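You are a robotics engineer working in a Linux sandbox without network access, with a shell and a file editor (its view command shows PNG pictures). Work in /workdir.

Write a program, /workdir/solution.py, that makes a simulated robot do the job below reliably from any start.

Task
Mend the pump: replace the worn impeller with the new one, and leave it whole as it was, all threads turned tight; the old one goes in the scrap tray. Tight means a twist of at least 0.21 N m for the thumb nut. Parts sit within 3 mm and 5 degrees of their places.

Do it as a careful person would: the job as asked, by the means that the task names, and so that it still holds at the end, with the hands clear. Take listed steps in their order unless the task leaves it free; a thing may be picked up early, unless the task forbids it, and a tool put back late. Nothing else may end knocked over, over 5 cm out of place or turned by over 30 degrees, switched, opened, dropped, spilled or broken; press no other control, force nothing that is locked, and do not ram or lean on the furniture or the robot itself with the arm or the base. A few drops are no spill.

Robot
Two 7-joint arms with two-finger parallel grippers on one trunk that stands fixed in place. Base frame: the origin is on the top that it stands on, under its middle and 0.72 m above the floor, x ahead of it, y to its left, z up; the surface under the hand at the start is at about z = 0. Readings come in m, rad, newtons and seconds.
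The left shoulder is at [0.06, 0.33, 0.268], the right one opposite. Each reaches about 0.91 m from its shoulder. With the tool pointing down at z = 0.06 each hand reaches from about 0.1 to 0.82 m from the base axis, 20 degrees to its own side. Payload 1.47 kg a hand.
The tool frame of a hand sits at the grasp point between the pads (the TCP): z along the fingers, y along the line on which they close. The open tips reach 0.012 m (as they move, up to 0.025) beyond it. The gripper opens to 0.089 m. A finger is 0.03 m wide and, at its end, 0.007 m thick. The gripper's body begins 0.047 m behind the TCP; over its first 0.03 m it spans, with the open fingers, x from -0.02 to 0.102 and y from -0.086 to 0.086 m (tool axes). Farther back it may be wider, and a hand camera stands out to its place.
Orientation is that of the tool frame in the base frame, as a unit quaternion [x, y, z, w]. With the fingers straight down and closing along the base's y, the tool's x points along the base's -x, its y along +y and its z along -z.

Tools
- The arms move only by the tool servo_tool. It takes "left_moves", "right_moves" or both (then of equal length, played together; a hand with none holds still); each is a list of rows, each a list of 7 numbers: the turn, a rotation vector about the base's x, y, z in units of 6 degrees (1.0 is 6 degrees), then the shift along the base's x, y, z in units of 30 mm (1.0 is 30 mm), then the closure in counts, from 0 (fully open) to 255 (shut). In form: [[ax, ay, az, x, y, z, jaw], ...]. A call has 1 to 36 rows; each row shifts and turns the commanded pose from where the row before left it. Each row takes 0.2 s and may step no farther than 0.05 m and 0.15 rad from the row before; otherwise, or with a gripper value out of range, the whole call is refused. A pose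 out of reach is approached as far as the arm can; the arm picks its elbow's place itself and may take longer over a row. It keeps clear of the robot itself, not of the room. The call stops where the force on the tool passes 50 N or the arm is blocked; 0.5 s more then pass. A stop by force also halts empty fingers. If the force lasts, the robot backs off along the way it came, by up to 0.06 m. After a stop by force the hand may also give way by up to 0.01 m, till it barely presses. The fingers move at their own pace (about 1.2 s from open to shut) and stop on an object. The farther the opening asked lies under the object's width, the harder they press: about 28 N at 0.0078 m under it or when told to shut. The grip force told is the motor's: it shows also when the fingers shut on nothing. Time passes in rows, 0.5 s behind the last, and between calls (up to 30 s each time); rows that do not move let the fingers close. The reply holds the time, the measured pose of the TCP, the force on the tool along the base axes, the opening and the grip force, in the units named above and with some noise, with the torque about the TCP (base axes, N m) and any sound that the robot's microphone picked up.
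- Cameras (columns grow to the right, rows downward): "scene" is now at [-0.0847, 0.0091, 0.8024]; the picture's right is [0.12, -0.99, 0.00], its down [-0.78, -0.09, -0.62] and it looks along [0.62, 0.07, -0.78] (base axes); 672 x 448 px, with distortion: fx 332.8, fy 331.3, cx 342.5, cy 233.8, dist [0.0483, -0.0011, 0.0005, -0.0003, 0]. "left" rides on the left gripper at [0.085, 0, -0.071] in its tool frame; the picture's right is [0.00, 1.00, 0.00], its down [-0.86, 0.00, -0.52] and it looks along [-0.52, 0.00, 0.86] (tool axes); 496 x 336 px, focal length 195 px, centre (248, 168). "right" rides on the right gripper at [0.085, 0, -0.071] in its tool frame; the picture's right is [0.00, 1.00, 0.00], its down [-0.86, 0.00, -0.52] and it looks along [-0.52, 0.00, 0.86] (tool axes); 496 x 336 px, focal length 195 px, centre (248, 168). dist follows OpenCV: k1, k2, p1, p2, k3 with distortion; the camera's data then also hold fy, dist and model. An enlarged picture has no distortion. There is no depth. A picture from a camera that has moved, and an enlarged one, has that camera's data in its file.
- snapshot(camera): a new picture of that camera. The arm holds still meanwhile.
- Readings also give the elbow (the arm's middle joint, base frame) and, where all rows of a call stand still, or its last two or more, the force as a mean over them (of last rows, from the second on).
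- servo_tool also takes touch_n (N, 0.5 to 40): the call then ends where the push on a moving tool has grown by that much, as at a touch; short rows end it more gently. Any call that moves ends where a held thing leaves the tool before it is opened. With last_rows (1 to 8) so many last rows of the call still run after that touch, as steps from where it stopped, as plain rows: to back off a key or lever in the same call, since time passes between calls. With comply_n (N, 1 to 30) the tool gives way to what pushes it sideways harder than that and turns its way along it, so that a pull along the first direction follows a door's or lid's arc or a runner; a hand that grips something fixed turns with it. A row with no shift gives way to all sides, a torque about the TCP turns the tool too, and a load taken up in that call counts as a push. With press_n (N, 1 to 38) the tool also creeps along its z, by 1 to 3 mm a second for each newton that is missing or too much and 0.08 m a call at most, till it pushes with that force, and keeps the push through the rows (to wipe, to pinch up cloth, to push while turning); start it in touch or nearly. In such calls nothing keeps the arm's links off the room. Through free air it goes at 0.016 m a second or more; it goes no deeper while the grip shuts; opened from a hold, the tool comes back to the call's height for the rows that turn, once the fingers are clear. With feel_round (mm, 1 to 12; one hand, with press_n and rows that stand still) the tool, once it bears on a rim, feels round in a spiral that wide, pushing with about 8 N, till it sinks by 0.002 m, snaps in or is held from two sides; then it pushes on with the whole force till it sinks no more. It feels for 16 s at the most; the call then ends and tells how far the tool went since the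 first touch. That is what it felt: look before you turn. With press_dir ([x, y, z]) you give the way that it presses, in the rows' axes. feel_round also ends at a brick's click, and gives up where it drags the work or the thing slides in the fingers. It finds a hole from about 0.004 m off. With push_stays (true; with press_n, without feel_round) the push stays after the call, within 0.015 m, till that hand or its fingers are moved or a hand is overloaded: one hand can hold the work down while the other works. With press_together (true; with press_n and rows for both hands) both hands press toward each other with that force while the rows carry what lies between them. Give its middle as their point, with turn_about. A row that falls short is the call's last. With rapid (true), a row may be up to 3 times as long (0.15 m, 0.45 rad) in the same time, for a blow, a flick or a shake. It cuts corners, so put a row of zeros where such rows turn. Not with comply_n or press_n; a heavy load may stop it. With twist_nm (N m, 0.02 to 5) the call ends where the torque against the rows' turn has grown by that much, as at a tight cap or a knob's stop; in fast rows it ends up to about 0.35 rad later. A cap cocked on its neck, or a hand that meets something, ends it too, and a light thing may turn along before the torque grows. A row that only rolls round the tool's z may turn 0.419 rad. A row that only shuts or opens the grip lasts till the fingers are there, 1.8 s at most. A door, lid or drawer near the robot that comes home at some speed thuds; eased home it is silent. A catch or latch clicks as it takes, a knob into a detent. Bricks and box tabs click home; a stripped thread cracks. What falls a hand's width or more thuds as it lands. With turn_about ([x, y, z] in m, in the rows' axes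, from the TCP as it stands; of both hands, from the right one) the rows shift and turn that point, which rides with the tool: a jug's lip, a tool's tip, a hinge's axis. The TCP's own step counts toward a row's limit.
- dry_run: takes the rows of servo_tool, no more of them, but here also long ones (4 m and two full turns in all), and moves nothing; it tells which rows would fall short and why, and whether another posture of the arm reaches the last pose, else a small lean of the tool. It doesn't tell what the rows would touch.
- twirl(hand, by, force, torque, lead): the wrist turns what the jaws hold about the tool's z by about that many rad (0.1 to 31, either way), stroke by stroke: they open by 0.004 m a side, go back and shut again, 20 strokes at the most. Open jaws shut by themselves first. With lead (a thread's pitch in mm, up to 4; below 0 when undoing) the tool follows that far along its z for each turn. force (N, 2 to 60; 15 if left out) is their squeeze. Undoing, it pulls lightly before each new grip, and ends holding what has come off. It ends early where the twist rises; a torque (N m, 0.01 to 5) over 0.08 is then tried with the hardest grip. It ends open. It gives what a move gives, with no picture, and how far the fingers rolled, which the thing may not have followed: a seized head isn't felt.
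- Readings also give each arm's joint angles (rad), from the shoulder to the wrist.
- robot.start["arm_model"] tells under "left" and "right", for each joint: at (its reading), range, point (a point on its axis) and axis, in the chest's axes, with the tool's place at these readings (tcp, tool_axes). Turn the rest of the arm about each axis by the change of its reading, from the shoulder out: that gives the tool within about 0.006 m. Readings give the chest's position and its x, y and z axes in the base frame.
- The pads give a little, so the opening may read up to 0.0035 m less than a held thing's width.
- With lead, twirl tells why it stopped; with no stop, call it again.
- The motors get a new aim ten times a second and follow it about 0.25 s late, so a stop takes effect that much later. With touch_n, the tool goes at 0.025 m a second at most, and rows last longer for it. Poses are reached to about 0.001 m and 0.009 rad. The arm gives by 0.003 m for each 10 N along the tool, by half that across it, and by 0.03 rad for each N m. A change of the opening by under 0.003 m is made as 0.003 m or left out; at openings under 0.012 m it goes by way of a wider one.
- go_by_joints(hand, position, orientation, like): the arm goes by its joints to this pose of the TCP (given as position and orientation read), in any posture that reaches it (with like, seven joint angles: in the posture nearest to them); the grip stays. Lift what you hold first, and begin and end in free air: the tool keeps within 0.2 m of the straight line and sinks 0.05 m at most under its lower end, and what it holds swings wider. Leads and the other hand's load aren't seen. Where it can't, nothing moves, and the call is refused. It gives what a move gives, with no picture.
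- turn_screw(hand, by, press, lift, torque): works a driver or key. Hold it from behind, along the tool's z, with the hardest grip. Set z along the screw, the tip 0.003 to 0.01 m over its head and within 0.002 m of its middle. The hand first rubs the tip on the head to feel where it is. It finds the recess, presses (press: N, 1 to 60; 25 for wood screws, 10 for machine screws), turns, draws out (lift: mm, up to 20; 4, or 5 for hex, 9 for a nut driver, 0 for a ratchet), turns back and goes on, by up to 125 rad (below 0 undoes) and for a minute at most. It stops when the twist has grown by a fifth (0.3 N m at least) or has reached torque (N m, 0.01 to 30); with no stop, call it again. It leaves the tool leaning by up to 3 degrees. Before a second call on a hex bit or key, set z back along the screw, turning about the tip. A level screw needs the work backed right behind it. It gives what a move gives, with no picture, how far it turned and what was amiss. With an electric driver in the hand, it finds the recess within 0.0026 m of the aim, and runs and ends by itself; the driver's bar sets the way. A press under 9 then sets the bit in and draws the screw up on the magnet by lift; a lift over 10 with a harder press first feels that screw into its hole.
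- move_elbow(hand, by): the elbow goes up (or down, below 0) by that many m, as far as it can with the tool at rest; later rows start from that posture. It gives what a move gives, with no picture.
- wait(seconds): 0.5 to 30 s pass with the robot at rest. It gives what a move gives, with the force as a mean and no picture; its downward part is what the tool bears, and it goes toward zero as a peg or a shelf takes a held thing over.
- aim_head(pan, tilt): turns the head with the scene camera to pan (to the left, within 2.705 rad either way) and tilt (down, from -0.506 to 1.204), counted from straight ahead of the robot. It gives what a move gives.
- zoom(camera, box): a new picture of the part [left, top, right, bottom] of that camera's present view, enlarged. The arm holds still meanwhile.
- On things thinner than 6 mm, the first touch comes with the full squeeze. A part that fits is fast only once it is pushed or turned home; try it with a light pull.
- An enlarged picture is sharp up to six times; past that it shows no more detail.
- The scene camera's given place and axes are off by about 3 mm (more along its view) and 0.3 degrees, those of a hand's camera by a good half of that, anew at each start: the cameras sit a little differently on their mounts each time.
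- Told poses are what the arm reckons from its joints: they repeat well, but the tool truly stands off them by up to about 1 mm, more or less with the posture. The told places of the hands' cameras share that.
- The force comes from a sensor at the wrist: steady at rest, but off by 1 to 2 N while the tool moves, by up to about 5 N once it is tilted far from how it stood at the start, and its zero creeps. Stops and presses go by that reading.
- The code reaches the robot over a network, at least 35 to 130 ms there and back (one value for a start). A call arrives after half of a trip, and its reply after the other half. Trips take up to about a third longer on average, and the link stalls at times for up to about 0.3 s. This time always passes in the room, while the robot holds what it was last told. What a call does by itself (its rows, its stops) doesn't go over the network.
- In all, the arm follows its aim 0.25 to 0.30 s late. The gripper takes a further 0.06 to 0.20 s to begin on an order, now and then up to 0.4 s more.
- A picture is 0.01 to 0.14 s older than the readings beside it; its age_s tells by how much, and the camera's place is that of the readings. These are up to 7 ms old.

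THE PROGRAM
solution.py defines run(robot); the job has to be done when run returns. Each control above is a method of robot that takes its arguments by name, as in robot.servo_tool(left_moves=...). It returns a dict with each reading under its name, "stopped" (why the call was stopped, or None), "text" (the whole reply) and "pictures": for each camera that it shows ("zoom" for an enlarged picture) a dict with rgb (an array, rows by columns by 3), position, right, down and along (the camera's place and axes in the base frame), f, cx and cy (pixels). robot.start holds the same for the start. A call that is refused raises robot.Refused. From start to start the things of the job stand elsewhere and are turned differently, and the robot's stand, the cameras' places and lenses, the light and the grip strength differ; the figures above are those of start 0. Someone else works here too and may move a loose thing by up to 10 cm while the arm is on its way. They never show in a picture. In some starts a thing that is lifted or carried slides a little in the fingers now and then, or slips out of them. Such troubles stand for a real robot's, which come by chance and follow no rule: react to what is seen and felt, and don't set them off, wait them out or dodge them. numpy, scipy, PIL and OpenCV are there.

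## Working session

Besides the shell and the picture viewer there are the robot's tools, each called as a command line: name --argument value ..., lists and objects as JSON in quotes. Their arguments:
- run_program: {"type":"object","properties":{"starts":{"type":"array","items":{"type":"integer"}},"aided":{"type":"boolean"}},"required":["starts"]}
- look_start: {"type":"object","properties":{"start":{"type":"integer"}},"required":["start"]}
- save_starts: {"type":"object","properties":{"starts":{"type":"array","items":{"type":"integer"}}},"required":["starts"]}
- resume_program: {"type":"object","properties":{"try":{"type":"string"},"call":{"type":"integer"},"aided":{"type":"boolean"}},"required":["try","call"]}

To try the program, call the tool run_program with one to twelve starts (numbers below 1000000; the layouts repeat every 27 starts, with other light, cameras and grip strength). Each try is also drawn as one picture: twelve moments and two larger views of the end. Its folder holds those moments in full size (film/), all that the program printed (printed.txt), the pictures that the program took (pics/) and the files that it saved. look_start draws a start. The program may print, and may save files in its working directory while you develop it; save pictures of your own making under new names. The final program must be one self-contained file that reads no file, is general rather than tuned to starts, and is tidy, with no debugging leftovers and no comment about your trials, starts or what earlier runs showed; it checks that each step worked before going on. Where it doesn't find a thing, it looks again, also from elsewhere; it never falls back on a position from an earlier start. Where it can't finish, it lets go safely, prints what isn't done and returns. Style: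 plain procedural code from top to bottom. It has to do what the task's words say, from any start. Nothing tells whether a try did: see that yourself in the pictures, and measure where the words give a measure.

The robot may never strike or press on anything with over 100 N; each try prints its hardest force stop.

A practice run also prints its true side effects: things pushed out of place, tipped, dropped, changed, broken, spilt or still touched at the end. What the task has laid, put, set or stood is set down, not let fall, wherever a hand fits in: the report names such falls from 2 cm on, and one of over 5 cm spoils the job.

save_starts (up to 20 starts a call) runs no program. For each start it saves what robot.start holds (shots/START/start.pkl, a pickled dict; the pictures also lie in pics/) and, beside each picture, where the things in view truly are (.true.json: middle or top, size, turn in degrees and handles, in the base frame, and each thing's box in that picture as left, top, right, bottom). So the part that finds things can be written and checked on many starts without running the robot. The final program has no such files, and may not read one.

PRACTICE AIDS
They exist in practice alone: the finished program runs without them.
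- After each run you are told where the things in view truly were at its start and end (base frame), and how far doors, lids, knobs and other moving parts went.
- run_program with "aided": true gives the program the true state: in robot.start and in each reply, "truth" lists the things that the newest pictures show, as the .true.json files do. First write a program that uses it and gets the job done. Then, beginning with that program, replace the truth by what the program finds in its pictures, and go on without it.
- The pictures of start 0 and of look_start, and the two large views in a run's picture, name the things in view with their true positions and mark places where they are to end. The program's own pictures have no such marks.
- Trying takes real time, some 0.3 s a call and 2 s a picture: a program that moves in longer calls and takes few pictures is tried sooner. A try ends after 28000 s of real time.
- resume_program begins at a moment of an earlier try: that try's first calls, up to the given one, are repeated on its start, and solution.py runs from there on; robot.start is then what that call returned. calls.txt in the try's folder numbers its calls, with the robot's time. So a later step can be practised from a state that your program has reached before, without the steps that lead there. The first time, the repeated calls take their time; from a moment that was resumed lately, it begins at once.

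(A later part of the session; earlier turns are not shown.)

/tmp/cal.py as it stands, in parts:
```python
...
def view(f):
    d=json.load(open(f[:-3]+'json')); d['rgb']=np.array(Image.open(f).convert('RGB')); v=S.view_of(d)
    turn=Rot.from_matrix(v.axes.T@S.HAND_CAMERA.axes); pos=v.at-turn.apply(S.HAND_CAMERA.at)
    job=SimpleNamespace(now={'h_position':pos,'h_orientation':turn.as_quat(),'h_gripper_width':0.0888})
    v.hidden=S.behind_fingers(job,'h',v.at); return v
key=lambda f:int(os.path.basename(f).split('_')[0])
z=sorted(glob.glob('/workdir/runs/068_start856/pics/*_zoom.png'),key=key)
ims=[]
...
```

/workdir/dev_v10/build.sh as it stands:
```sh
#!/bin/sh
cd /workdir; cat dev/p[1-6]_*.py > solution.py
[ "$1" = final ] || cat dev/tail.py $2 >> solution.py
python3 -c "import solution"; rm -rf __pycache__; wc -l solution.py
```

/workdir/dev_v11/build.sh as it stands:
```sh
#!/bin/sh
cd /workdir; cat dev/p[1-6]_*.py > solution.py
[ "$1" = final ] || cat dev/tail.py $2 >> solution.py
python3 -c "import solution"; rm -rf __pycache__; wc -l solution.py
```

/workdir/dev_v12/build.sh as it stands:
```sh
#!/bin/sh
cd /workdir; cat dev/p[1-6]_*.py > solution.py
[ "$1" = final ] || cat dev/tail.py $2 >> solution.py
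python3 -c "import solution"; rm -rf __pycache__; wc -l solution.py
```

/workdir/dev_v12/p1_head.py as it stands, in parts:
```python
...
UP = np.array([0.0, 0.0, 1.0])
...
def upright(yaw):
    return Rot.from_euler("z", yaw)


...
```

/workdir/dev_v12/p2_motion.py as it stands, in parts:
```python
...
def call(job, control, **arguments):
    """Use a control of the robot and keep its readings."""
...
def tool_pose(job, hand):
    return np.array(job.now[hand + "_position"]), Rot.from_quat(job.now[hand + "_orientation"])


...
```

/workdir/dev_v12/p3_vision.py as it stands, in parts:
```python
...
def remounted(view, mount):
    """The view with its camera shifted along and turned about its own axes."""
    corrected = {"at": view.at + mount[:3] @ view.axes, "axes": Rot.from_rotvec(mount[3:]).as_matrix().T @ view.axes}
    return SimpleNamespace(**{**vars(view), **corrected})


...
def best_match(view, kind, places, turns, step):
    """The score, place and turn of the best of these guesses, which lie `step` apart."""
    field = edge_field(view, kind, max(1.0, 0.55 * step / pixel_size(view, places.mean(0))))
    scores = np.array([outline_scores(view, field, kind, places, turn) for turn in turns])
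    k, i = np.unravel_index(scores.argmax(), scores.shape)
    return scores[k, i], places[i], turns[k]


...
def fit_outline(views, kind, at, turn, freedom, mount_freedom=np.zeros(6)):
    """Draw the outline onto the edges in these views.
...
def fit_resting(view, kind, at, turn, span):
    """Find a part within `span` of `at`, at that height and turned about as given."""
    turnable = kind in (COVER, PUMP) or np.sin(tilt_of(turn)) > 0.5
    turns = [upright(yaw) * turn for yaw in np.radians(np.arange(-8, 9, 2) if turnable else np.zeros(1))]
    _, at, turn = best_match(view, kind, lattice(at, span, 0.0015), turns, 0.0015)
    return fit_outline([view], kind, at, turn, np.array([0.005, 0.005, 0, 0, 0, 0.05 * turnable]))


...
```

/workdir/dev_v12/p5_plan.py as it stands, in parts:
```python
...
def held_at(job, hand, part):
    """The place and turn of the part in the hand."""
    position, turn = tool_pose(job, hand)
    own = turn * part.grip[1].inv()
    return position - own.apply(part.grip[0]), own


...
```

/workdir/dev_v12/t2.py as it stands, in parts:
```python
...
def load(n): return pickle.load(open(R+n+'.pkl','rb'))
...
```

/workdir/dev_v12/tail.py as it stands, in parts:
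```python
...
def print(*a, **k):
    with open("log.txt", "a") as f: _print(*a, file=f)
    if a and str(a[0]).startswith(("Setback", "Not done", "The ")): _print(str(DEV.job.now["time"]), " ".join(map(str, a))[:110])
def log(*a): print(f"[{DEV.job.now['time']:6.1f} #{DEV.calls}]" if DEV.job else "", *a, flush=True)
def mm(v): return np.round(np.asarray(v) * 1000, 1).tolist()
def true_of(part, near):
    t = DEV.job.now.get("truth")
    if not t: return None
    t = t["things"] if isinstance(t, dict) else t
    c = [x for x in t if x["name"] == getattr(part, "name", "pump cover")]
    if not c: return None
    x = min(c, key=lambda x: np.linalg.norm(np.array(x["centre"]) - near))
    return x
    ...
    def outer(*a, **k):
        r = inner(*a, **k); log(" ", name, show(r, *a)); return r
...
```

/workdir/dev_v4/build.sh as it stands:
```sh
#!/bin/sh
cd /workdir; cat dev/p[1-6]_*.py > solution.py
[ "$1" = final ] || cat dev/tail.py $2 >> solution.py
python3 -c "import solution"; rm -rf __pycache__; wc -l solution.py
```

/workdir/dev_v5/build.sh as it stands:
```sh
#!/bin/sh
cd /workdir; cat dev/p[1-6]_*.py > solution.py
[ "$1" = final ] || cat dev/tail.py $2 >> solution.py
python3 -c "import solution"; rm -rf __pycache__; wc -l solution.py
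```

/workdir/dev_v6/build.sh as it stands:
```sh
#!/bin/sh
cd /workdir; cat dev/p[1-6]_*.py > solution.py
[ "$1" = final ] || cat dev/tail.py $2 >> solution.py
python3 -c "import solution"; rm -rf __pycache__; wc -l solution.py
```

View /tmp/f856.png

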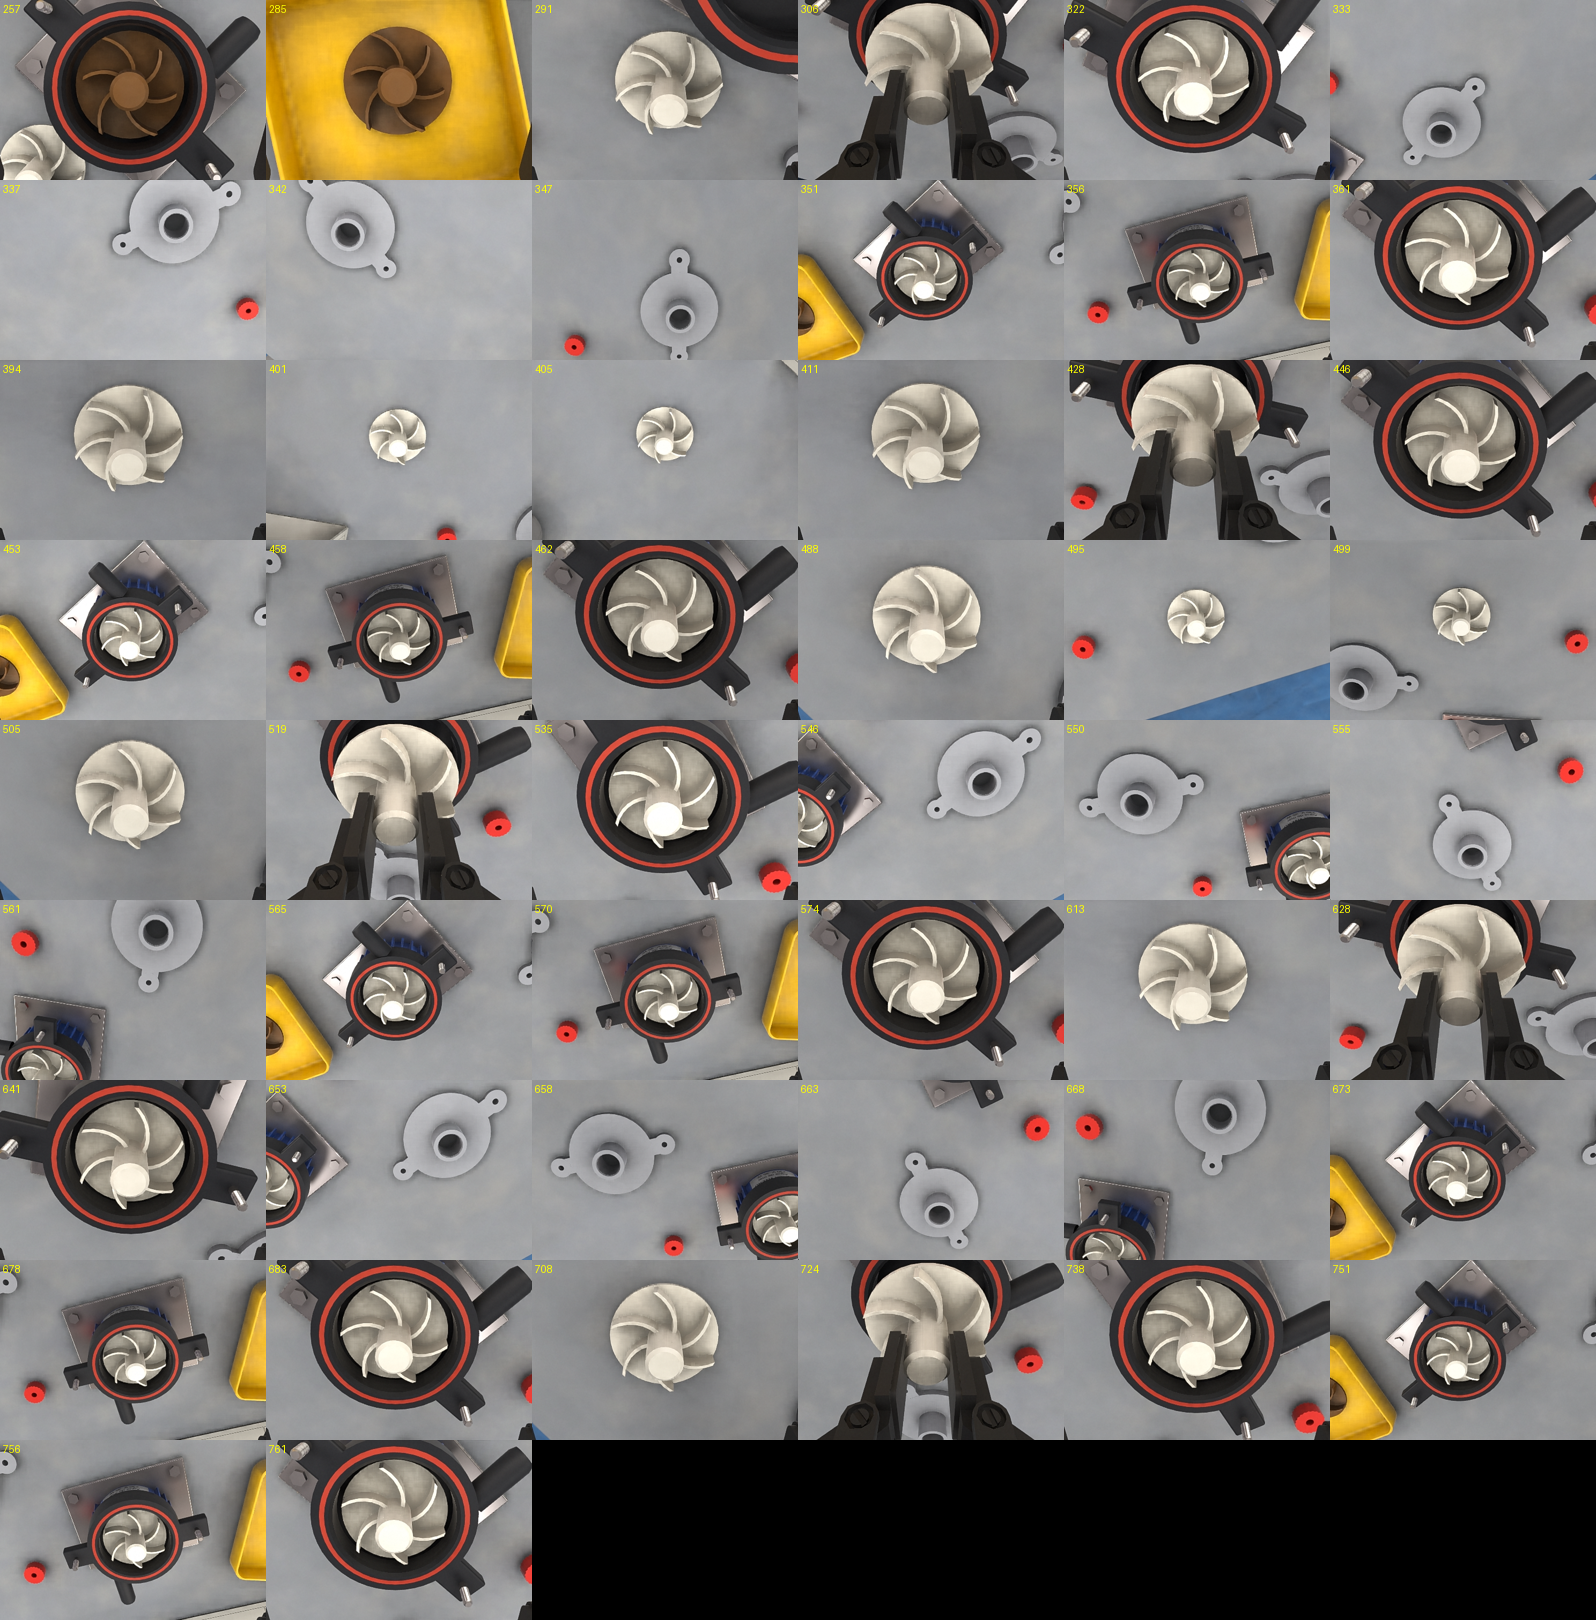

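```bash
cd /tmp && cat > seat.py <<'E'
exec(open('/tmp/cal.py').read().split('ims=[]')[0].replace('sol068','sol069').replace('068_start856','069_start856'))
np.set_printoptions(precision=2,suppress=True)
views=[view(f) for f in z[3:6]]
fits=[S.fit_resting(v,S.PUMP,np.array([.55,.06,.072]),S.upright(0.),.021) for v in views]
cal=S.fit_outline(views,S.PUMP,np.mean([f.at for f in fits],0),max(fits,key=lambda f:f.share).turn,np.array([.005,.005,0,0,0,.05]),np.array([.002,.002,.003,.003,.003,.003]))
print('cal',cal.at*1000,cal.mount*1000,cal.share)
seat=cal.at*[1,1,0]+.052*S.UP; ims=[]
for n in (322,361,446,462,535,574,641,683,738,761):
    v=S.remounted(view(f'/workdir/runs/069_start856/pics/{n}_zoom.png'),cal.mount)
    _,at,turn=S.best_match(v,S.IMPELLER,seat+np.outer(np.arange(30)/1000,S.UP),[S.upright(0.)],.0015)
    fit=S.fit_outline([v],S.IMPELLER,at,turn,np.array([.0005,.0005,.005,0,0,.01]))
    free=S.fit_outline([v],S.IMPELLER,at,turn,np.array([.01,.01,.01,0,0,.01]))
    print(n,'guess',(at-seat)*1000,'fit',(fit.at-seat)*1000,'%.2f'%fit.share,'free',(free.at-seat)*1000,'%.2f'%free.share)
E
python3 seat.py; cd /workdir; sed -n '270,285p;321,347p' runs/069_start856/calls.txt | tr '\n' ';'; echo; python3 - <<'E'
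import glob,re,numpy as np
D={}
for f in glob.glob('/workdir/runs/06[127]_start*/log.txt'):
    t=open(f).read()
    for m in re.finditer(r"push_on \('([a-z ]+)', 'off seat', \[([^\]]+)\].*?seated\? \w+ \[([^\]]+)\] share ([0-9.]+)",t,re.S):
        D.setdefault(m.group(1),[]).append((eval(m.group(2))[2],eval(m.group(3))[2],float(m.group(4))))
for k,v in D.items():
    v=np.array(v); print(k,len(v),'felt',np.percentile(v[:,0],[0,10,50,90,100]).round(1),'seen z',np.percentile(v[:,1],[0,10,50,90,100]).round(1),'share',v[:,2].min())
E
```

```text
cal [549.68  61.9   72.  ] [ 1.88  3.55 -1.24 -3.44  1.15  0.26] 0.4025157232704403
322 guess [0. 0. 4.] fit [-0.57 -0.3   4.49] 0.84 free [-0.69 -0.45  4.67] 0.85
361 guess [0. 0. 4.] fit [-0.53 -0.62  4.75] 0.88 free [-0.56 -0.75  4.86] 0.88
446 guess [0. 0. 5.] fit [-0.97 -0.69  4.32] 0.88 free [-1.13 -0.94  4.5 ] 0.90
462 guess [0. 0. 5.] fit [-0.89 -0.66  4.78] 0.85 free [-1.03 -0.8   4.78] 0.86
535 guess [0. 0. 5.] fit [-0.74 -0.99  5.09] 0.90 free [-0.8  -1.25  5.15] 0.92
574 guess [0. 0. 4.] fit [-0.58 -0.68  4.28] 0.73 free [-0.58 -1.27  5.17] 0.84
641 guess [0. 0. 3.] fit [-0.25 -0.33  4.26] 0.86 free [-0.35 -0.65  4.89] 0.88
683 guess [0. 0. 5.] fit [-0.84 -0.72  4.63] 0.82 free [-0.97 -1.12  5.07] 0.85
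738 guess [0. 0. 4.] fit [-0.91 -1.03  5.11] 0.80 free [-1.08 -1.42  5.17] 0.88
761 guess [0. 0. 4.] fit [-0.55 -0.73  4.1 ] 0.76 free [-0.54 -1.38  5.16] 0.89
270 419.7 s zoom;271 420.6 s servo_tool;272 421.4 s servo_tool;273 422.2 s servo_tool;274 426.2 s servo_tool;275 427.5 s servo_tool;276 428.9 s servo_tool;277 431.9 s servo_tool;278 434.8 s servo_tool;279 437.8 s servo_tool;280 439.4 s servo_tool;281 441.6 s servo_tool;282 442.7 s servo_tool;283 444.3 s servo_tool;284 445.4 s wait;285 445.4 s zoom;321 540.5 s zoom;322 541.9 s servo_tool;323 543.9 s servo_tool;324 544.6 s servo_tool;325 545.5 s servo_tool;326 546.2 s servo_tool;327 549.2 s servo_tool;328 550.0 s servo_tool;329 551.3 s servo_tool;330 552.4 s servo_tool;331 552.5 s dry_run;332 554.0 s servo_tool;333 555.4 s servo_tool;334 555.5 s dry_run;335 559.4 s servo_tool;336 559.5 s dry_run;337 564.5 s servo_tool;338 567.0 s servo_tool;339 568.7 s servo_tool;340 569.8 s servo_tool;341 572.0 s servo_tool;342 573.2 s servo_tool;343 573.2 s dry_run;344 576.8 s servo_tool;345 576.8 s dry_run;346 582.4 s servo_tool;347 582.5 s snapshot;
new impeller 35 felt [-3.9 -0.5  0.1  0.6  0.8] seen z [52.5 52.6 53.  53.7 53.9] share 0.82
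pump cover 35 felt [-0.6 -0.5  0.1  0.4  0.6] seen z [71.6 72.  72.3 72.6 73. ] share 0.82
thumb nut 70 felt [2.8 5.5 5.9 6.3 6.6] seen z [79.5 79.9 80.2 80.6 81.6] share 0.99
```

```bash
cd /workdir && cat > dev/x_seat.py <<'E'

def tell(job, hand, part, tag):
    call(job, "snapshot", camera=hand); x = true_of(part, part.seat)
    p, t = tool_pose(job, hand)
    log("   TRUE", tag, part.name, x and (x["centre"], x["tilt"], x["foot_top_z"]), "felt", mm(held_at(job, hand, part)[0] - part.seat), "tool tilt", np.degrees(t.apply(UP)[:2]).round(2), job.now[hand + "_contact_force"], job.now[hand + "_moment"], job.now[hand + "_grip_force"])
_work, _letgo, _check, _feel = work_along, let_go, check_seated, feel
def work_along(job, hand, part, force):
    tell(job, hand, part, f"before {force}"); _work(job, hand, part, force); tell(job, hand, part, f"after {force}")
def check_seated(job, hand, part):
    try: _check(job, hand, part)
    finally: tell(job, hand, part, "checked")
_persist3 = persist
def persist(job, step, *a, **k):
    if step is refit and a[0] is not job.new: return False
    return _persist3(job, step, *a, **(k or dict(tries=2)))
E
dev/build.sh x dev/x_seat.py
```

```text
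1864 solution.py
```

run_program --starts '[856,789]' --aided true

```text
start 856: the program ran to its end; ended at 827 s after 473 calls; force stops 0; side effects: none; picture: runs/070_start856/film.png
truly, at the start (base frame, m): new impeller middle [0.55, 0.164, 0.02], turned -124.0 degrees; pump cover middle [0.55, 0.06, 0.09], turned 180.0 degrees; thumb nut middle [0.618, 0.06, 0.089], turned 180.0 degrees; thumb nut middle [0.482, 0.06, 0.089], turned 180.0 degrees; scrap top [0.751, 0.001, 0.004], turned 161.0 degrees; leaflet middle [0.632, -0.218, 0.133], turned -179.0 degrees
truly, at the end (base frame, m): new impeller middle [0.55, 0.059, 0.077], turned -137.0 degrees; pump cover middle [0.358, 0.168, 0.018], turned -180.0 degrees; thumb nut middle [0.643, 0.258, 0.009], turned -1.0 degrees; thumb nut middle [0.403, 0.018, 0.009], turned -2.0 degrees; worn impeller middle [0.753, -0.004, 0.024], turned -165.0 degrees; scrap top [0.751, 0.001, 0.004], turned 161.0 degrees
463.0 Setback: the worn impeller slipped out of the fingers
714.4 Setback: the new impeller does not sit right
808.9 Setback: the new impeller does not lift
826.6 Not done: fit the new impeller; fit the cover; fit and tighten the first nut; fit and tighten the second nut

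start 789: the program ran to its end; ended at 446 s after 280 calls; force stops 0; side effects: none; picture: runs/070_start789/film.png
truly, at the start (base frame, m): new impeller middle [0.703, 0.09, 0.02], turned -43.0 degrees; pump cover middle [0.55, 0.06, 0.09], turned 180.0 degrees; thumb nut middle [0.618, 0.06, 0.089], turned 180.0 degrees; thumb nut middle [0.482, 0.06, 0.089], turned 180.0 degrees; scrap top [0.77, -0.06, 0.004], turned 180.0 degrees; leaflet middle [0.649, -0.278, 0.133], turned -179.0 degrees
truly, at the end (base frame, m): new impeller middle [0.55, 0.06, 0.072], turned -43.0 degrees; pump cover middle [0.431, 0.245, 0.018], turned 180.0 degrees; thumb nut middle [0.624, 0.199, 0.009], turned -130.0 degrees; thumb nut middle [0.401, 0.096, 0.009], turned 10.0 degrees; worn impeller middle [0.774, -0.06, 0.024], turned -165.0 degrees; scrap top [0.77, -0.06, 0.004], turned 180.0 degrees
446.0 Not done: fit the cover; fit and tighten the first nut; fit and tighten the second nut
```

```bash
cd /workdir; for s in 856 789; do echo "--- $s"; grep calibrated runs/070_start$s/log.txt; grep -v -E "elbow|snapshot|dry:|   true " runs/070_start$s/log.txt | sed -n '/== refit new/,$p' | cut -c1-250 | head -44; done
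```

```text
--- 856
[  48.5 #31]   calibrated [0.5, 1.0, 2.4, -1.3, 1.6, 0.8] at [549.6, 59.9, 72.0] yaw 179.81 share 0.95
[  81.2 #55]   calibrated [1.8, 3.8, -1.1, -3.5, 1.3, 0.4] at [550.0, 62.0, 72.0] yaw -179.66 share 0.34
[ 623.1 #347] == refit new impeller dry runs 49
[ 623.1 #349]   choose_grasp ('new impeller', ('left', [-1.05, -0.0]))
[ 627.7 #353]   look new impeller v026 at [546.5, 167.3, 0.0] moved [-10.1, 5.7] share 0.46 err [-3.5, 3.3, 0.0] true tilt 0 yaw -124.0
[ 632.3 #357]   spot_part ('new impeller', 0.57, [301.6, 155.6, 0.0])
[ 644.6 #367]   lying new impeller ['v028', 'v029'] cpu 12 ([550.2, 163.7, 5.8], 'tilt 0 share 0.77', 'err [0.1, -0.2, 5.8] true tilt 0 yaw -124.0')
[ 644.6 #369]   choose_grasp ('new impeller', ('left', [-1.05, -0.0]))
[ 663.2 #373]   look new impeller v030 at [547.5, 168.4, 0.0] moved [-2.4, 4.6] share 0.65 err [-2.5, 4.4, 0.0] true tilt 0 yaw -124.0
[ 687.7 #390]   held new impeller v031 slid [3.5, -0.6, 5.4] [0. 0.] share 0.73 err [-0.6, 0.9, 4.8] true tilt 0 yaw -124.0
[ 694.2 #394]    stop {'touch_n': 4}  [548.7, 64.0, 100.1] [-0.9, -0.9, 0.2] 0.0 0.022 
[ 695.4 #395]    stop {'touch_n': 6}  [548.7, 63.9, 100.1] [-1.0, -0.8, 1.0] -0.01 0.022 
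[ 696.7 #396]    stop {'touch_n': 8}  [548.6, 63.9, 100.1] [-0.9, -0.5, 0.5] 0.0 0.022 
[ 696.7 #397]    TRUE before -6 new impeller ([0.55, 0.06, 0.072], 0, [0.052, 0.092]) felt [0.2, -0.6, 5.2] tool tilt [0.06 0.1 ] [-0.9, -0.5, 0.5] [0.02, -0.06, 0.0] 27.7
[ 699.7 #399]    TRUE after -6 new impeller ([0.55, 0.06, 0.072], 0, [0.052, 0.092]) felt [0.5, -1.0, 4.7] tool tilt [ 0.1  -0.06] [-2.7, -0.5, 5.4] [0.08, -0.01, 0.0] 27.7
[ 699.7 #400]    TRUE before -12 new impeller ([0.55, 0.06, 0.072], 0, [0.052, 0.092]) felt [0.5, -1.0, 4.7] tool tilt [ 0.1  -0.06] [-2.7, -0.5, 5.4] [0.08, -0.01, 0.0] 27.7
[ 702.8 #401]    note {'press_n': 12, 'press_dir': [0, 0, -1]} None [549.4, 62.5, 97.3] [-4.7, -0.5, 9.7] 0.01 0.0216 
[ 702.8 #402]    TRUE after -12 new impeller ([0.55, 0.06, 0.072], 0, [0.052, 0.092]) felt [1.0, -2.0, 2.4] tool tilt [0.06 0.1 ] [-4.7, -0.5, 9.7] [0.08, 0.14, 0.01] 28.2
[ 702.8 #403]    TRUE before -18 new impeller ([0.55, 0.06, 0.072], 0, [0.052, 0.092]) felt [1.0, -2.0, 2.4] tool tilt [0.06 0.1 ] [-4.7, -0.5, 9.7] [0.08, 0.14, 0.01] 28.2
[ 705.9 #404]    note {'press_n': 18, 'press_dir': [0, 0, -1]} None [549.7, 61.9, 95.2] [-6.7, 0.8, 17.4] -0.18 0.0216 
[ 705.9 #405]    TRUE after -18 new impeller ([0.55, 0.06, 0.072], 0, [0.052, 0.092]) felt [1.4, -2.8, 0.3] tool tilt [ 0.2  -0.12] [-6.7, 0.8, 17.4] [0.12, 0.11, -0.18] 28.1
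[ 705.9 #405]   push_on ('new impeller', 'off seat', [1.4, -2.8, 0.3], [-6.7, 0.8, 17.4])
[ 709.8 #407]   let_go ('new impeller', [551.3, 59.2, 52.3])
[ 714.4 #412]   seated? v032 [549.2, 61.6, 57.1] share 0.85
[ 714.4 #413]    TRUE checked new impeller ([0.55, 0.06, 0.072], 0, [0.052, 0.092]) felt [1.5, -3.1, 74.5] tool tilt [ 0.08 -0.31] [-0.7, -0.2, 0.1] [0.03, -0.1, -0.01] 0.1
Setback: the new impeller does not sit right
[ 721.1 #420]   spot_part ('new impeller', 0.62, [427.0, 152.0, 0.0])
[ 734.0 #430]   lying new impeller ['v034', 'v035'] cpu 3 ([466.4, 93.7, 35.8], 'tilt 74 share 0.15', 'err [-64.4, 33.4, -30.6] true tilt 0 yaw -136.0')
[ 743.5 #435]   lying new impeller ['v036', 'v037'] cpu 6 ([369.8, 185.4, 43.1], 'tilt 111 share 0.27', 'err [-176.1, 107.2, -36.1] true tilt 0 yaw -136.0')
[ 743.5 #435]   lying new impeller ['v038', 'v039'] cpu 4 ([372.3, 169.8, 53.6], 'tilt 154 share 0.14', 'err [-169.9, 113.8, -36.4] true tilt 0 yaw -136.0')
[ 760.5 #440]   lying new impeller ['v040', 'v041'] cpu 3 ([498.2, 77.6, 124.7], 'tilt 89 share 0.29', 'err [-32.7, 11.6, 53.2] true tilt 0 yaw -136.0')
[ 760.5 #440]   lying new impeller ['v042', 'v043'] cpu 2 ([488.8, 127.3, 125.1], 'tilt 99 share 0.06', 'err [-62.3, 87.0, 49.9] true tilt 0 yaw -136.0')
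[ 760.5 #440]   lying new impeller ['v044', 'v045'] cpu 4 ([400.2, 203.1, 37.8], 'tilt 96 share 0.26', 'err [-163.2, 128.3, -36.2] true tilt 0 yaw -136.0')
[ 781.9 #449]   lying new impeller ['v046', 'v047'] cpu 10 ([550.0, 59.4, 58.2], 'tilt 0 share 0.79', 'err [-0.1, -0.5, 6.2] true tilt 0 yaw -136.0')
[ 781.9 #450]   choose_righting ('left', 'yaw 5.50 side 0.00 leans 0.00 0.00 end 0.00')
[ 798.3 #454]   look new impeller v048 at [548.9, 60.7, 58.2] moved [-1.0, 1.1] share 0.79 err [-1.1, 0.7, 6.2] true tilt 0 yaw -136.0
[ 808.9 #461]    stop {'touch_n': 8}  [549.3, 61.0, 107.6] [-0.1, 0.3, 0.3] -0.06 0.022 
Setback: the new impeller does not lift
[ 808.9 #461] == withdraw dry runs 67
[ 810.5 #463]    stop {'touch_n': 15}  [549.3, 61.1, 108.0] [0.3, 0.5, -0.4] 0.01 0.022 
[ 812.1 #464]    stop {'touch_n': 15}  [548.8, 60.6, 107.9] [0.6, 1.3, -0.1] 0.0 0.022 
[ 813.6 #466]    stop {'touch_n': 15}  [550.0, 60.2, 112.1] [-1.2, 0.8, 5.5] 0.0 0.022 
Not done: fit the new impeller; fit the cover; fit and tighten the first nut; fit and tighten the second nut
--- 789
[  48.3 #31]   calibrated [0.0, 1.2, -3.7, -0.1, 1.2, 0.7] at [549.0, 59.2, 72.0] yaw 179.74 share 0.91
[  99.3 #62]   calibrated [0.2, -1.3, -1.6, -1.5, -0.6, -0.3] at [549.8, 60.2, 72.0] yaw 179.83 share 0.94
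[ 395.7 #243] == refit new impeller dry runs 35
[ 395.7 #245]   choose_grasp ('new impeller', ('left', [-0.26, 0.0]))
[ 399.2 #248]   look new impeller v021 at [702.5, 89.8, 0.0] moved [3.8, 1.6] share 0.88 err [-0.5, -0.2, 0.0] true tilt 0 yaw -43.0
[ 423.2 #265]   held new impeller v022 slid [0.7, 0.4, -0.0] [0. 0.] share 0.95 err [-0.3, -0.4, -0.0] true tilt 0 yaw -43.0
[ 428.9 #267]    stop {'touch_n': 4}  [548.7, 60.4, 100.4] [-0.7, 0.4, 0.1] -0.01 0.0221 
[ 428.9 #267]   push_on ('new impeller', 'off seat', [0.5, -0.2, 0.0], [-0.7, 0.4, 0.1])
[ 432.2 #269]   let_go ('new impeller', [550.3, 60.1, 52.0])
[ 436.1 #273]   seated? v023 [549.6, 60.3, 53.2] share 0.86
[ 436.1 #274]    TRUE checked new impeller ([0.55, 0.06, 0.072], 0, [0.052, 0.092]) felt [1.6, -0.0, 70.1] tool tilt [-0.23  0.03] [-0.7, 0.4, -0.3] [-0.07, -0.09, -0.01] 0.0
[ 436.1 #274] == withdraw dry runs 39
Not done: fit the cover; fit and tighten the first nut; fit and tighten the second nut
```

```bash
cd /workdir && grep -E "choose_grasp|choose_right|look |held |lying|calibrated" runs/070_start856/log.txt | cut -c1-200 | head -30; grep -E "zoom" runs/070_start856/calls.txt | head -7 | tr '\n' ';'; python3 - <<'E'
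import pickle,glob,numpy as np
for f in sorted(glob.glob('/workdir/runs/070_start856/v0*_stand.pkl'))[:16]:
    raw,_,now,hand,fit=pickle.load(open(f,'rb'))
    print(f[-14:],hand,np.round(now[hand+'_joint angles'],2),np.round(now[hand+'_position'],4),raw['f'],raw['centre'])
E
```

```text
[  48.5 #31]   look pump v002 at [551.1, 58.8, 72.0] moved [2.6, 1.1] share 0.89 
[  48.5 #31]   look pump v003 at [550.8, 61.1, 72.0] moved [2.2, 3.5] share 0.68 
[  48.5 #31]   look pump v004 at [547.9, 60.0, 72.0] moved [-0.7, 2.3] share 0.83 
[  48.5 #31]   calibrated [0.5, 1.0, 2.4, -1.3, 1.6, 0.8] at [549.6, 59.9, 72.0] yaw 179.81 share 0.95
[  48.5 #31]   look pump v005 at [549.6, 59.9, 72.0] moved [0.1, 0.0] share 0.96 
[  48.5 #31]   look pump v006 at [549.5, 59.8, 72.0] moved [-0.1, -0.1] share 0.95 
[  48.5 #31]   look pump v007 at [549.5, 59.9, 72.0] moved [-0.0, 0.1] share 0.96 
[  81.2 #55]   look pump v008 at [549.1, 56.7, 72.0] moved [-0.5, -3.2] share 0.54 
[  81.2 #55]   look pump v009 at [553.9, 62.9, 72.0] moved [4.4, 3.1] share 0.53 
[  81.2 #55]   look pump v010 at [548.3, 66.5, 72.0] moved [-1.3, 6.6] share 0.51 
[  81.2 #55]   calibrated [1.8, 3.8, -1.1, -3.5, 1.3, 0.4] at [550.0, 62.0, 72.0] yaw -179.66 share 0.34
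[  81.2 #55]   look pump v011 at [549.9, 61.9, 72.0] moved [-0.0, -0.1] share 0.96 
[  81.2 #55]   look pump v012 at [548.4, 62.6, 72.0] moved [-1.6, 0.6] share 0.92 
[  81.2 #55]   look pump v013 at [550.0, 62.0, 72.0] moved [0.0, 0.0] share 0.93 
[ 103.5 #64]   choose_grasp ('thumb nut', ('left', [-0.79, -0.0]))
[ 112.5 #68]   look thumb nut v014 at [479.6, 62.8, 80.0] moved [-2.3, 1.3] share 1.00 err [-2.4, 2.8, 0.0] true tilt 0 yaw 180.0
[ 244.2 #141]   choose_grasp ('thumb nut', ('left', [-0.79, -0.0]))
[ 252.6 #145]   look thumb nut v015 at [616.4, 62.2, 80.0] moved [-1.6, -0.2] share 1.00 err [-1.6, 2.2, 0.0] true tilt 0 yaw 180.0
[ 387.0 #220]   choose_grasp ('pump cover', ('left', [0.01, -0.0]))
[ 395.5 #224]   look pump cover v016 at [548.0, 61.8, 72.0] moved [-1.9, -0.2] share 0.89 err [-2.0, 1.8, 0.0] true tilt 0 yaw 180.0
[ 443.8 #251]   choose_grasp ('worn impeller', ('left', [-0.79, 0.52]))
[ 449.4 #255]   look worn impeller v017 at [546.9, 65.0, 52.0] moved [-3.1, 3.1] share 0.91 err [-3.1, 5.0, 0.0] true tilt 0 yaw 180.0
[ 545.3 #302]   lying worn impeller ['v019', 'v020'] cpu 9 ([549.5, 60.2, 54.5], 'tilt 0 share 0.75', 'err [-0.4, 0.2, 2.5] true tilt 0 yaw 179.0')
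[ 574.9 #312]   choose_grasp ('worn impeller', ('left', [-0.79, 0.52]))
[ 583.7 #316]   look worn impeller v021 at [547.4, 63.4, 52.0] moved [-2.3, 3.3] share 0.97 err [-2.6, 3.4, 0.0] true tilt 0 yaw 179.0
[ 623.1 #346]   look worn impeller v024 at [748.9, -1.4, 4.0] moved [-1.7, -1.1] share 0.51 err [-4.1, 2.6, 0.0] true tilt 0 yaw -165.0
[ 623.1 #349]   choose_grasp ('new impeller', ('left', [-1.05, -0.0]))
[ 627.7 #353]   look new impeller v026 at [546.5, 167.3, 0.0] moved [-10.1, 5.7] share 0.46 err [-3.5, 3.3, 0.0] true tilt 0 yaw -124.0
[ 644.6 #367]   lying new impeller ['v028', 'v029'] cpu 12 ([550.2, 163.7, 5.8], 'tilt 0 share 0.77', 'err [0.1, -0.2, 5.8] true tilt 0 yaw -124.0')
[ 644.6 #369]   choose_grasp ('new impeller', ('left', [-1.05, -0.0]))
23 41.5 s zoom;27 45.2 s zoom;31 48.6 s zoom;47 74.4 s zoom;51 77.8 s zoom;55 81.2 s zoom;68 112.5 s zoom;v002_stand.pkl right [ 0.27  0.64  0.58  1.36 -0.36  1.25 -1.78] [0.5478 0.0582 0.1895] [320.5 320.5] [248.8 200.9]
v003_stand.pkl right [ 0.27  0.64  0.58  1.36 -0.36  1.25 -1.78] [0.5478 0.0582 0.1895] [293.2 293.2] [247.2 185.3]
v004_stand.pkl right [ 0.27  0.64  0.58  1.36 -0.36  1.25 -1.78] [0.5478 0.0582 0.1895] [306.4 306.4] [247.2 191.6]
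v005_stand.pkl right [ 0.27  0.64  0.58  1.36 -0.36  1.25 -1.78] [0.5478 0.0582 0.1895] [320.5 320.5] [248.8 200.9]
v006_stand.pkl right [ 0.27  0.64  0.58  1.36 -0.36  1.25 -1.78] [0.5478 0.0582 0.1895] [293.2 293.2] [247.2 185.3]
v007_stand.pkl right [ 0.27  0.64  0.58  1.36 -0.36  1.25 -1.78] [0.5478 0.0582 0.1895] [306.4 306.4] [247.2 191.6]
v008_stand.pkl left [-1.7  -0.68  1.92  1.69  0.67  1.26  1.74] [0.5482 0.0597 0.1907] [323.7 323.7] [249.7 201.3]
v009_stand.pkl left [-1.7  -0.68  1.92  1.69  0.67  1.26  1.74] [0.5482 0.0597 0.1907] [293.2 293.2] [249.5 186.8]
v010_stand.pkl left [-1.7  -0.68  1.92  1.69  0.67  1.26  1.74] [0.5482 0.0597 0.1907] [308.4 308.4] [244.  193.4]
v011_stand.pkl left [-1.7  -0.68  1.92  1.69  0.67  1.26  1.74] [0.5482 0.0597 0.1907] [323.7 323.7] [249.7 201.3]
v012_stand.pkl left [-1.7  -0.68  1.92  1.69  0.67  1.26  1.74] [0.5482 0.0597 0.1907] [293.2 293.2] [249.5 186.8]
v013_stand.pkl left [-1.7  -0.68  1.92  1.69  0.67  1.26  1.74] [0.5482 0.0597 0.1907] [308.4 308.4] [244.  193.4]
v014_stand.pkl left [-1.94 -0.2   2.47  2.    0.15  0.99 -0.33] [0.4832 0.0604 0.1744] [877.5 877.5] [248.  204.1]
v015_stand.pkl left [-2.48 -0.57  2.86  1.44  0.16  1.16 -0.43] [0.6176 0.0606 0.1739] [883.7 883.7] [254.8 204.3]
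v016_stand.pkl left [-2.17 -0.39  2.59  1.74  0.22  1.08  0.35] [0.5501 0.0617 0.1783] [299.8 299.8] [248.  184.9]
v017_stand.pkl left [-1.68 -0.16  2.17  2.27  0.78  0.36 -0.93] [0.5412 0.0706 0.1741] [618.8 618.8] [248. 106.]
```

```bash
cd /workdir && ls && ls dev dev_v11 dev_v12 && md5sum solution.py dev_v11/solution_final_068.py dev_v12/solution_final_069.py && diff dev_v11/solution_final_068.py dev_v12/solution_final_069.py
```

```text
dev
dev_v1
dev_v10
dev_v11
dev_v12
dev_v2
dev_v3
dev_v4
dev_v5
dev_v6
dev_v7
dev_v8
dev_v9
pics
runs
shots
solution.py
start0
dev:
b1.py
b2.py
b3.py
b_loop.py
build.sh
e1.py
e2.py
e3.py
e4.py
e5.py
e5run.py
e6.py
e7.py
ed.py
elb.py
geo.py
lib0.py
list.py
m0.png
m1.png
m2.png
mkres.py
mock.py
mont.py
mount0.pkl
p1_head.py
p2_motion.py
p3_vision.py
p4_find.py
p4b.txt
p5_plan.py
p6_steps.py
rel.py
res.py
t1.py
t10.py
t11.py
t12.py
t13.py
t14.py
t15.py
t16.py
t2.py
t3.py
t4.py
t5.py
t6.py
t7.py
t8.py
t9.py
tail.py
v.png
vis.py
x_drop.py
x_loop.py
x_seat.py

dev_v11:
b1.py
b2.py
b3.py
b_loop.py
build.sh
e1.py
e2.py
e3.py
e4.py
e5.py
e5run.py
e6.py
e7.py
ed.py
elb.py
geo.py
lib0.py
list.py
m0.png
m1.png
m2.png
mkres.py
mock.py
mont.py
mount0.pkl
p1_head.py
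p2_motion.py
p3_vision.py
p4_find.py
p4b.txt
p5_plan.py
p6_steps.py
rel.py
res.py
solution_final_068.py
t1.py
t10.py
t11.py
t12.py
t13.py
t14.py
t15.py
t16.py
t2.py
t3.py
t4.py
t5.py
t6.py
t7.py
t8.py
t9.py
tail.py
v.png
vis.py
x_drop.py
x_loop.py

dev_v12:
b1.py
b2.py
b3.py
b_loop.py
build.sh
e1.py
e2.py
e3.py
e4.py
e5.py
e5run.py
e6.py
e7.py
ed.py
elb.py
geo.py
lib0.py
list.py
m0.png
m1.png
m2.png
mkres.py
mock.py
mont.py
mount0.pkl
p1_head.py
p2_motion.py
p3_vision.py
p4_find.py
p4b.txt
p5_plan.py
p6_steps.py
rel.py
res.py
solution_final_069.py
t1.py
t10.py
t11.py
t12.py
t13.py
t14.py
t15.py
t16.py
t2.py
t3.py
t4.py
t5.py
t6.py
t7.py
t8.py
t9.py
tail.py
v.png
vis.py
x_drop.py
x_loop.py
c588feffaccceab2e74046aa5f74ba20  solution.py
e5efe7dada95009ef2ea97a6b328bbe5  dev_v11/solution_final_068.py
6b743de022039a768de1c4bf84340903  dev_v12/solution_final_069.py
93a94,96
> # How far from an outline its edges are sought, round by round; the less sure the camera, the wider the first.
> EDGE_REACHES = np.array([8, 5, 4, 3, 2.2, 1.5, 1, 0.7]) / 1000
> 
634c637
<     for reach in (0.005, 0.004, 0.003) * mount_freedom.any().item() + (0.0022, 0.0015, 0.001, 0.0007):
---
>     for reach in EDGE_REACHES[EDGE_REACHES < 0.0025 + 3 * mount_freedom[0]]:
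1278c1281,1282
<     if fit.share < 0.6:
---
>     checks = [fit_resting(remounted(view, fit.mount), PUMP, fit.at, fit.turn, 0.003) for view in views]
>     if any(check.share < 0.6 or apart(check.at, fit.at) > 0.002 for check in checks):
```

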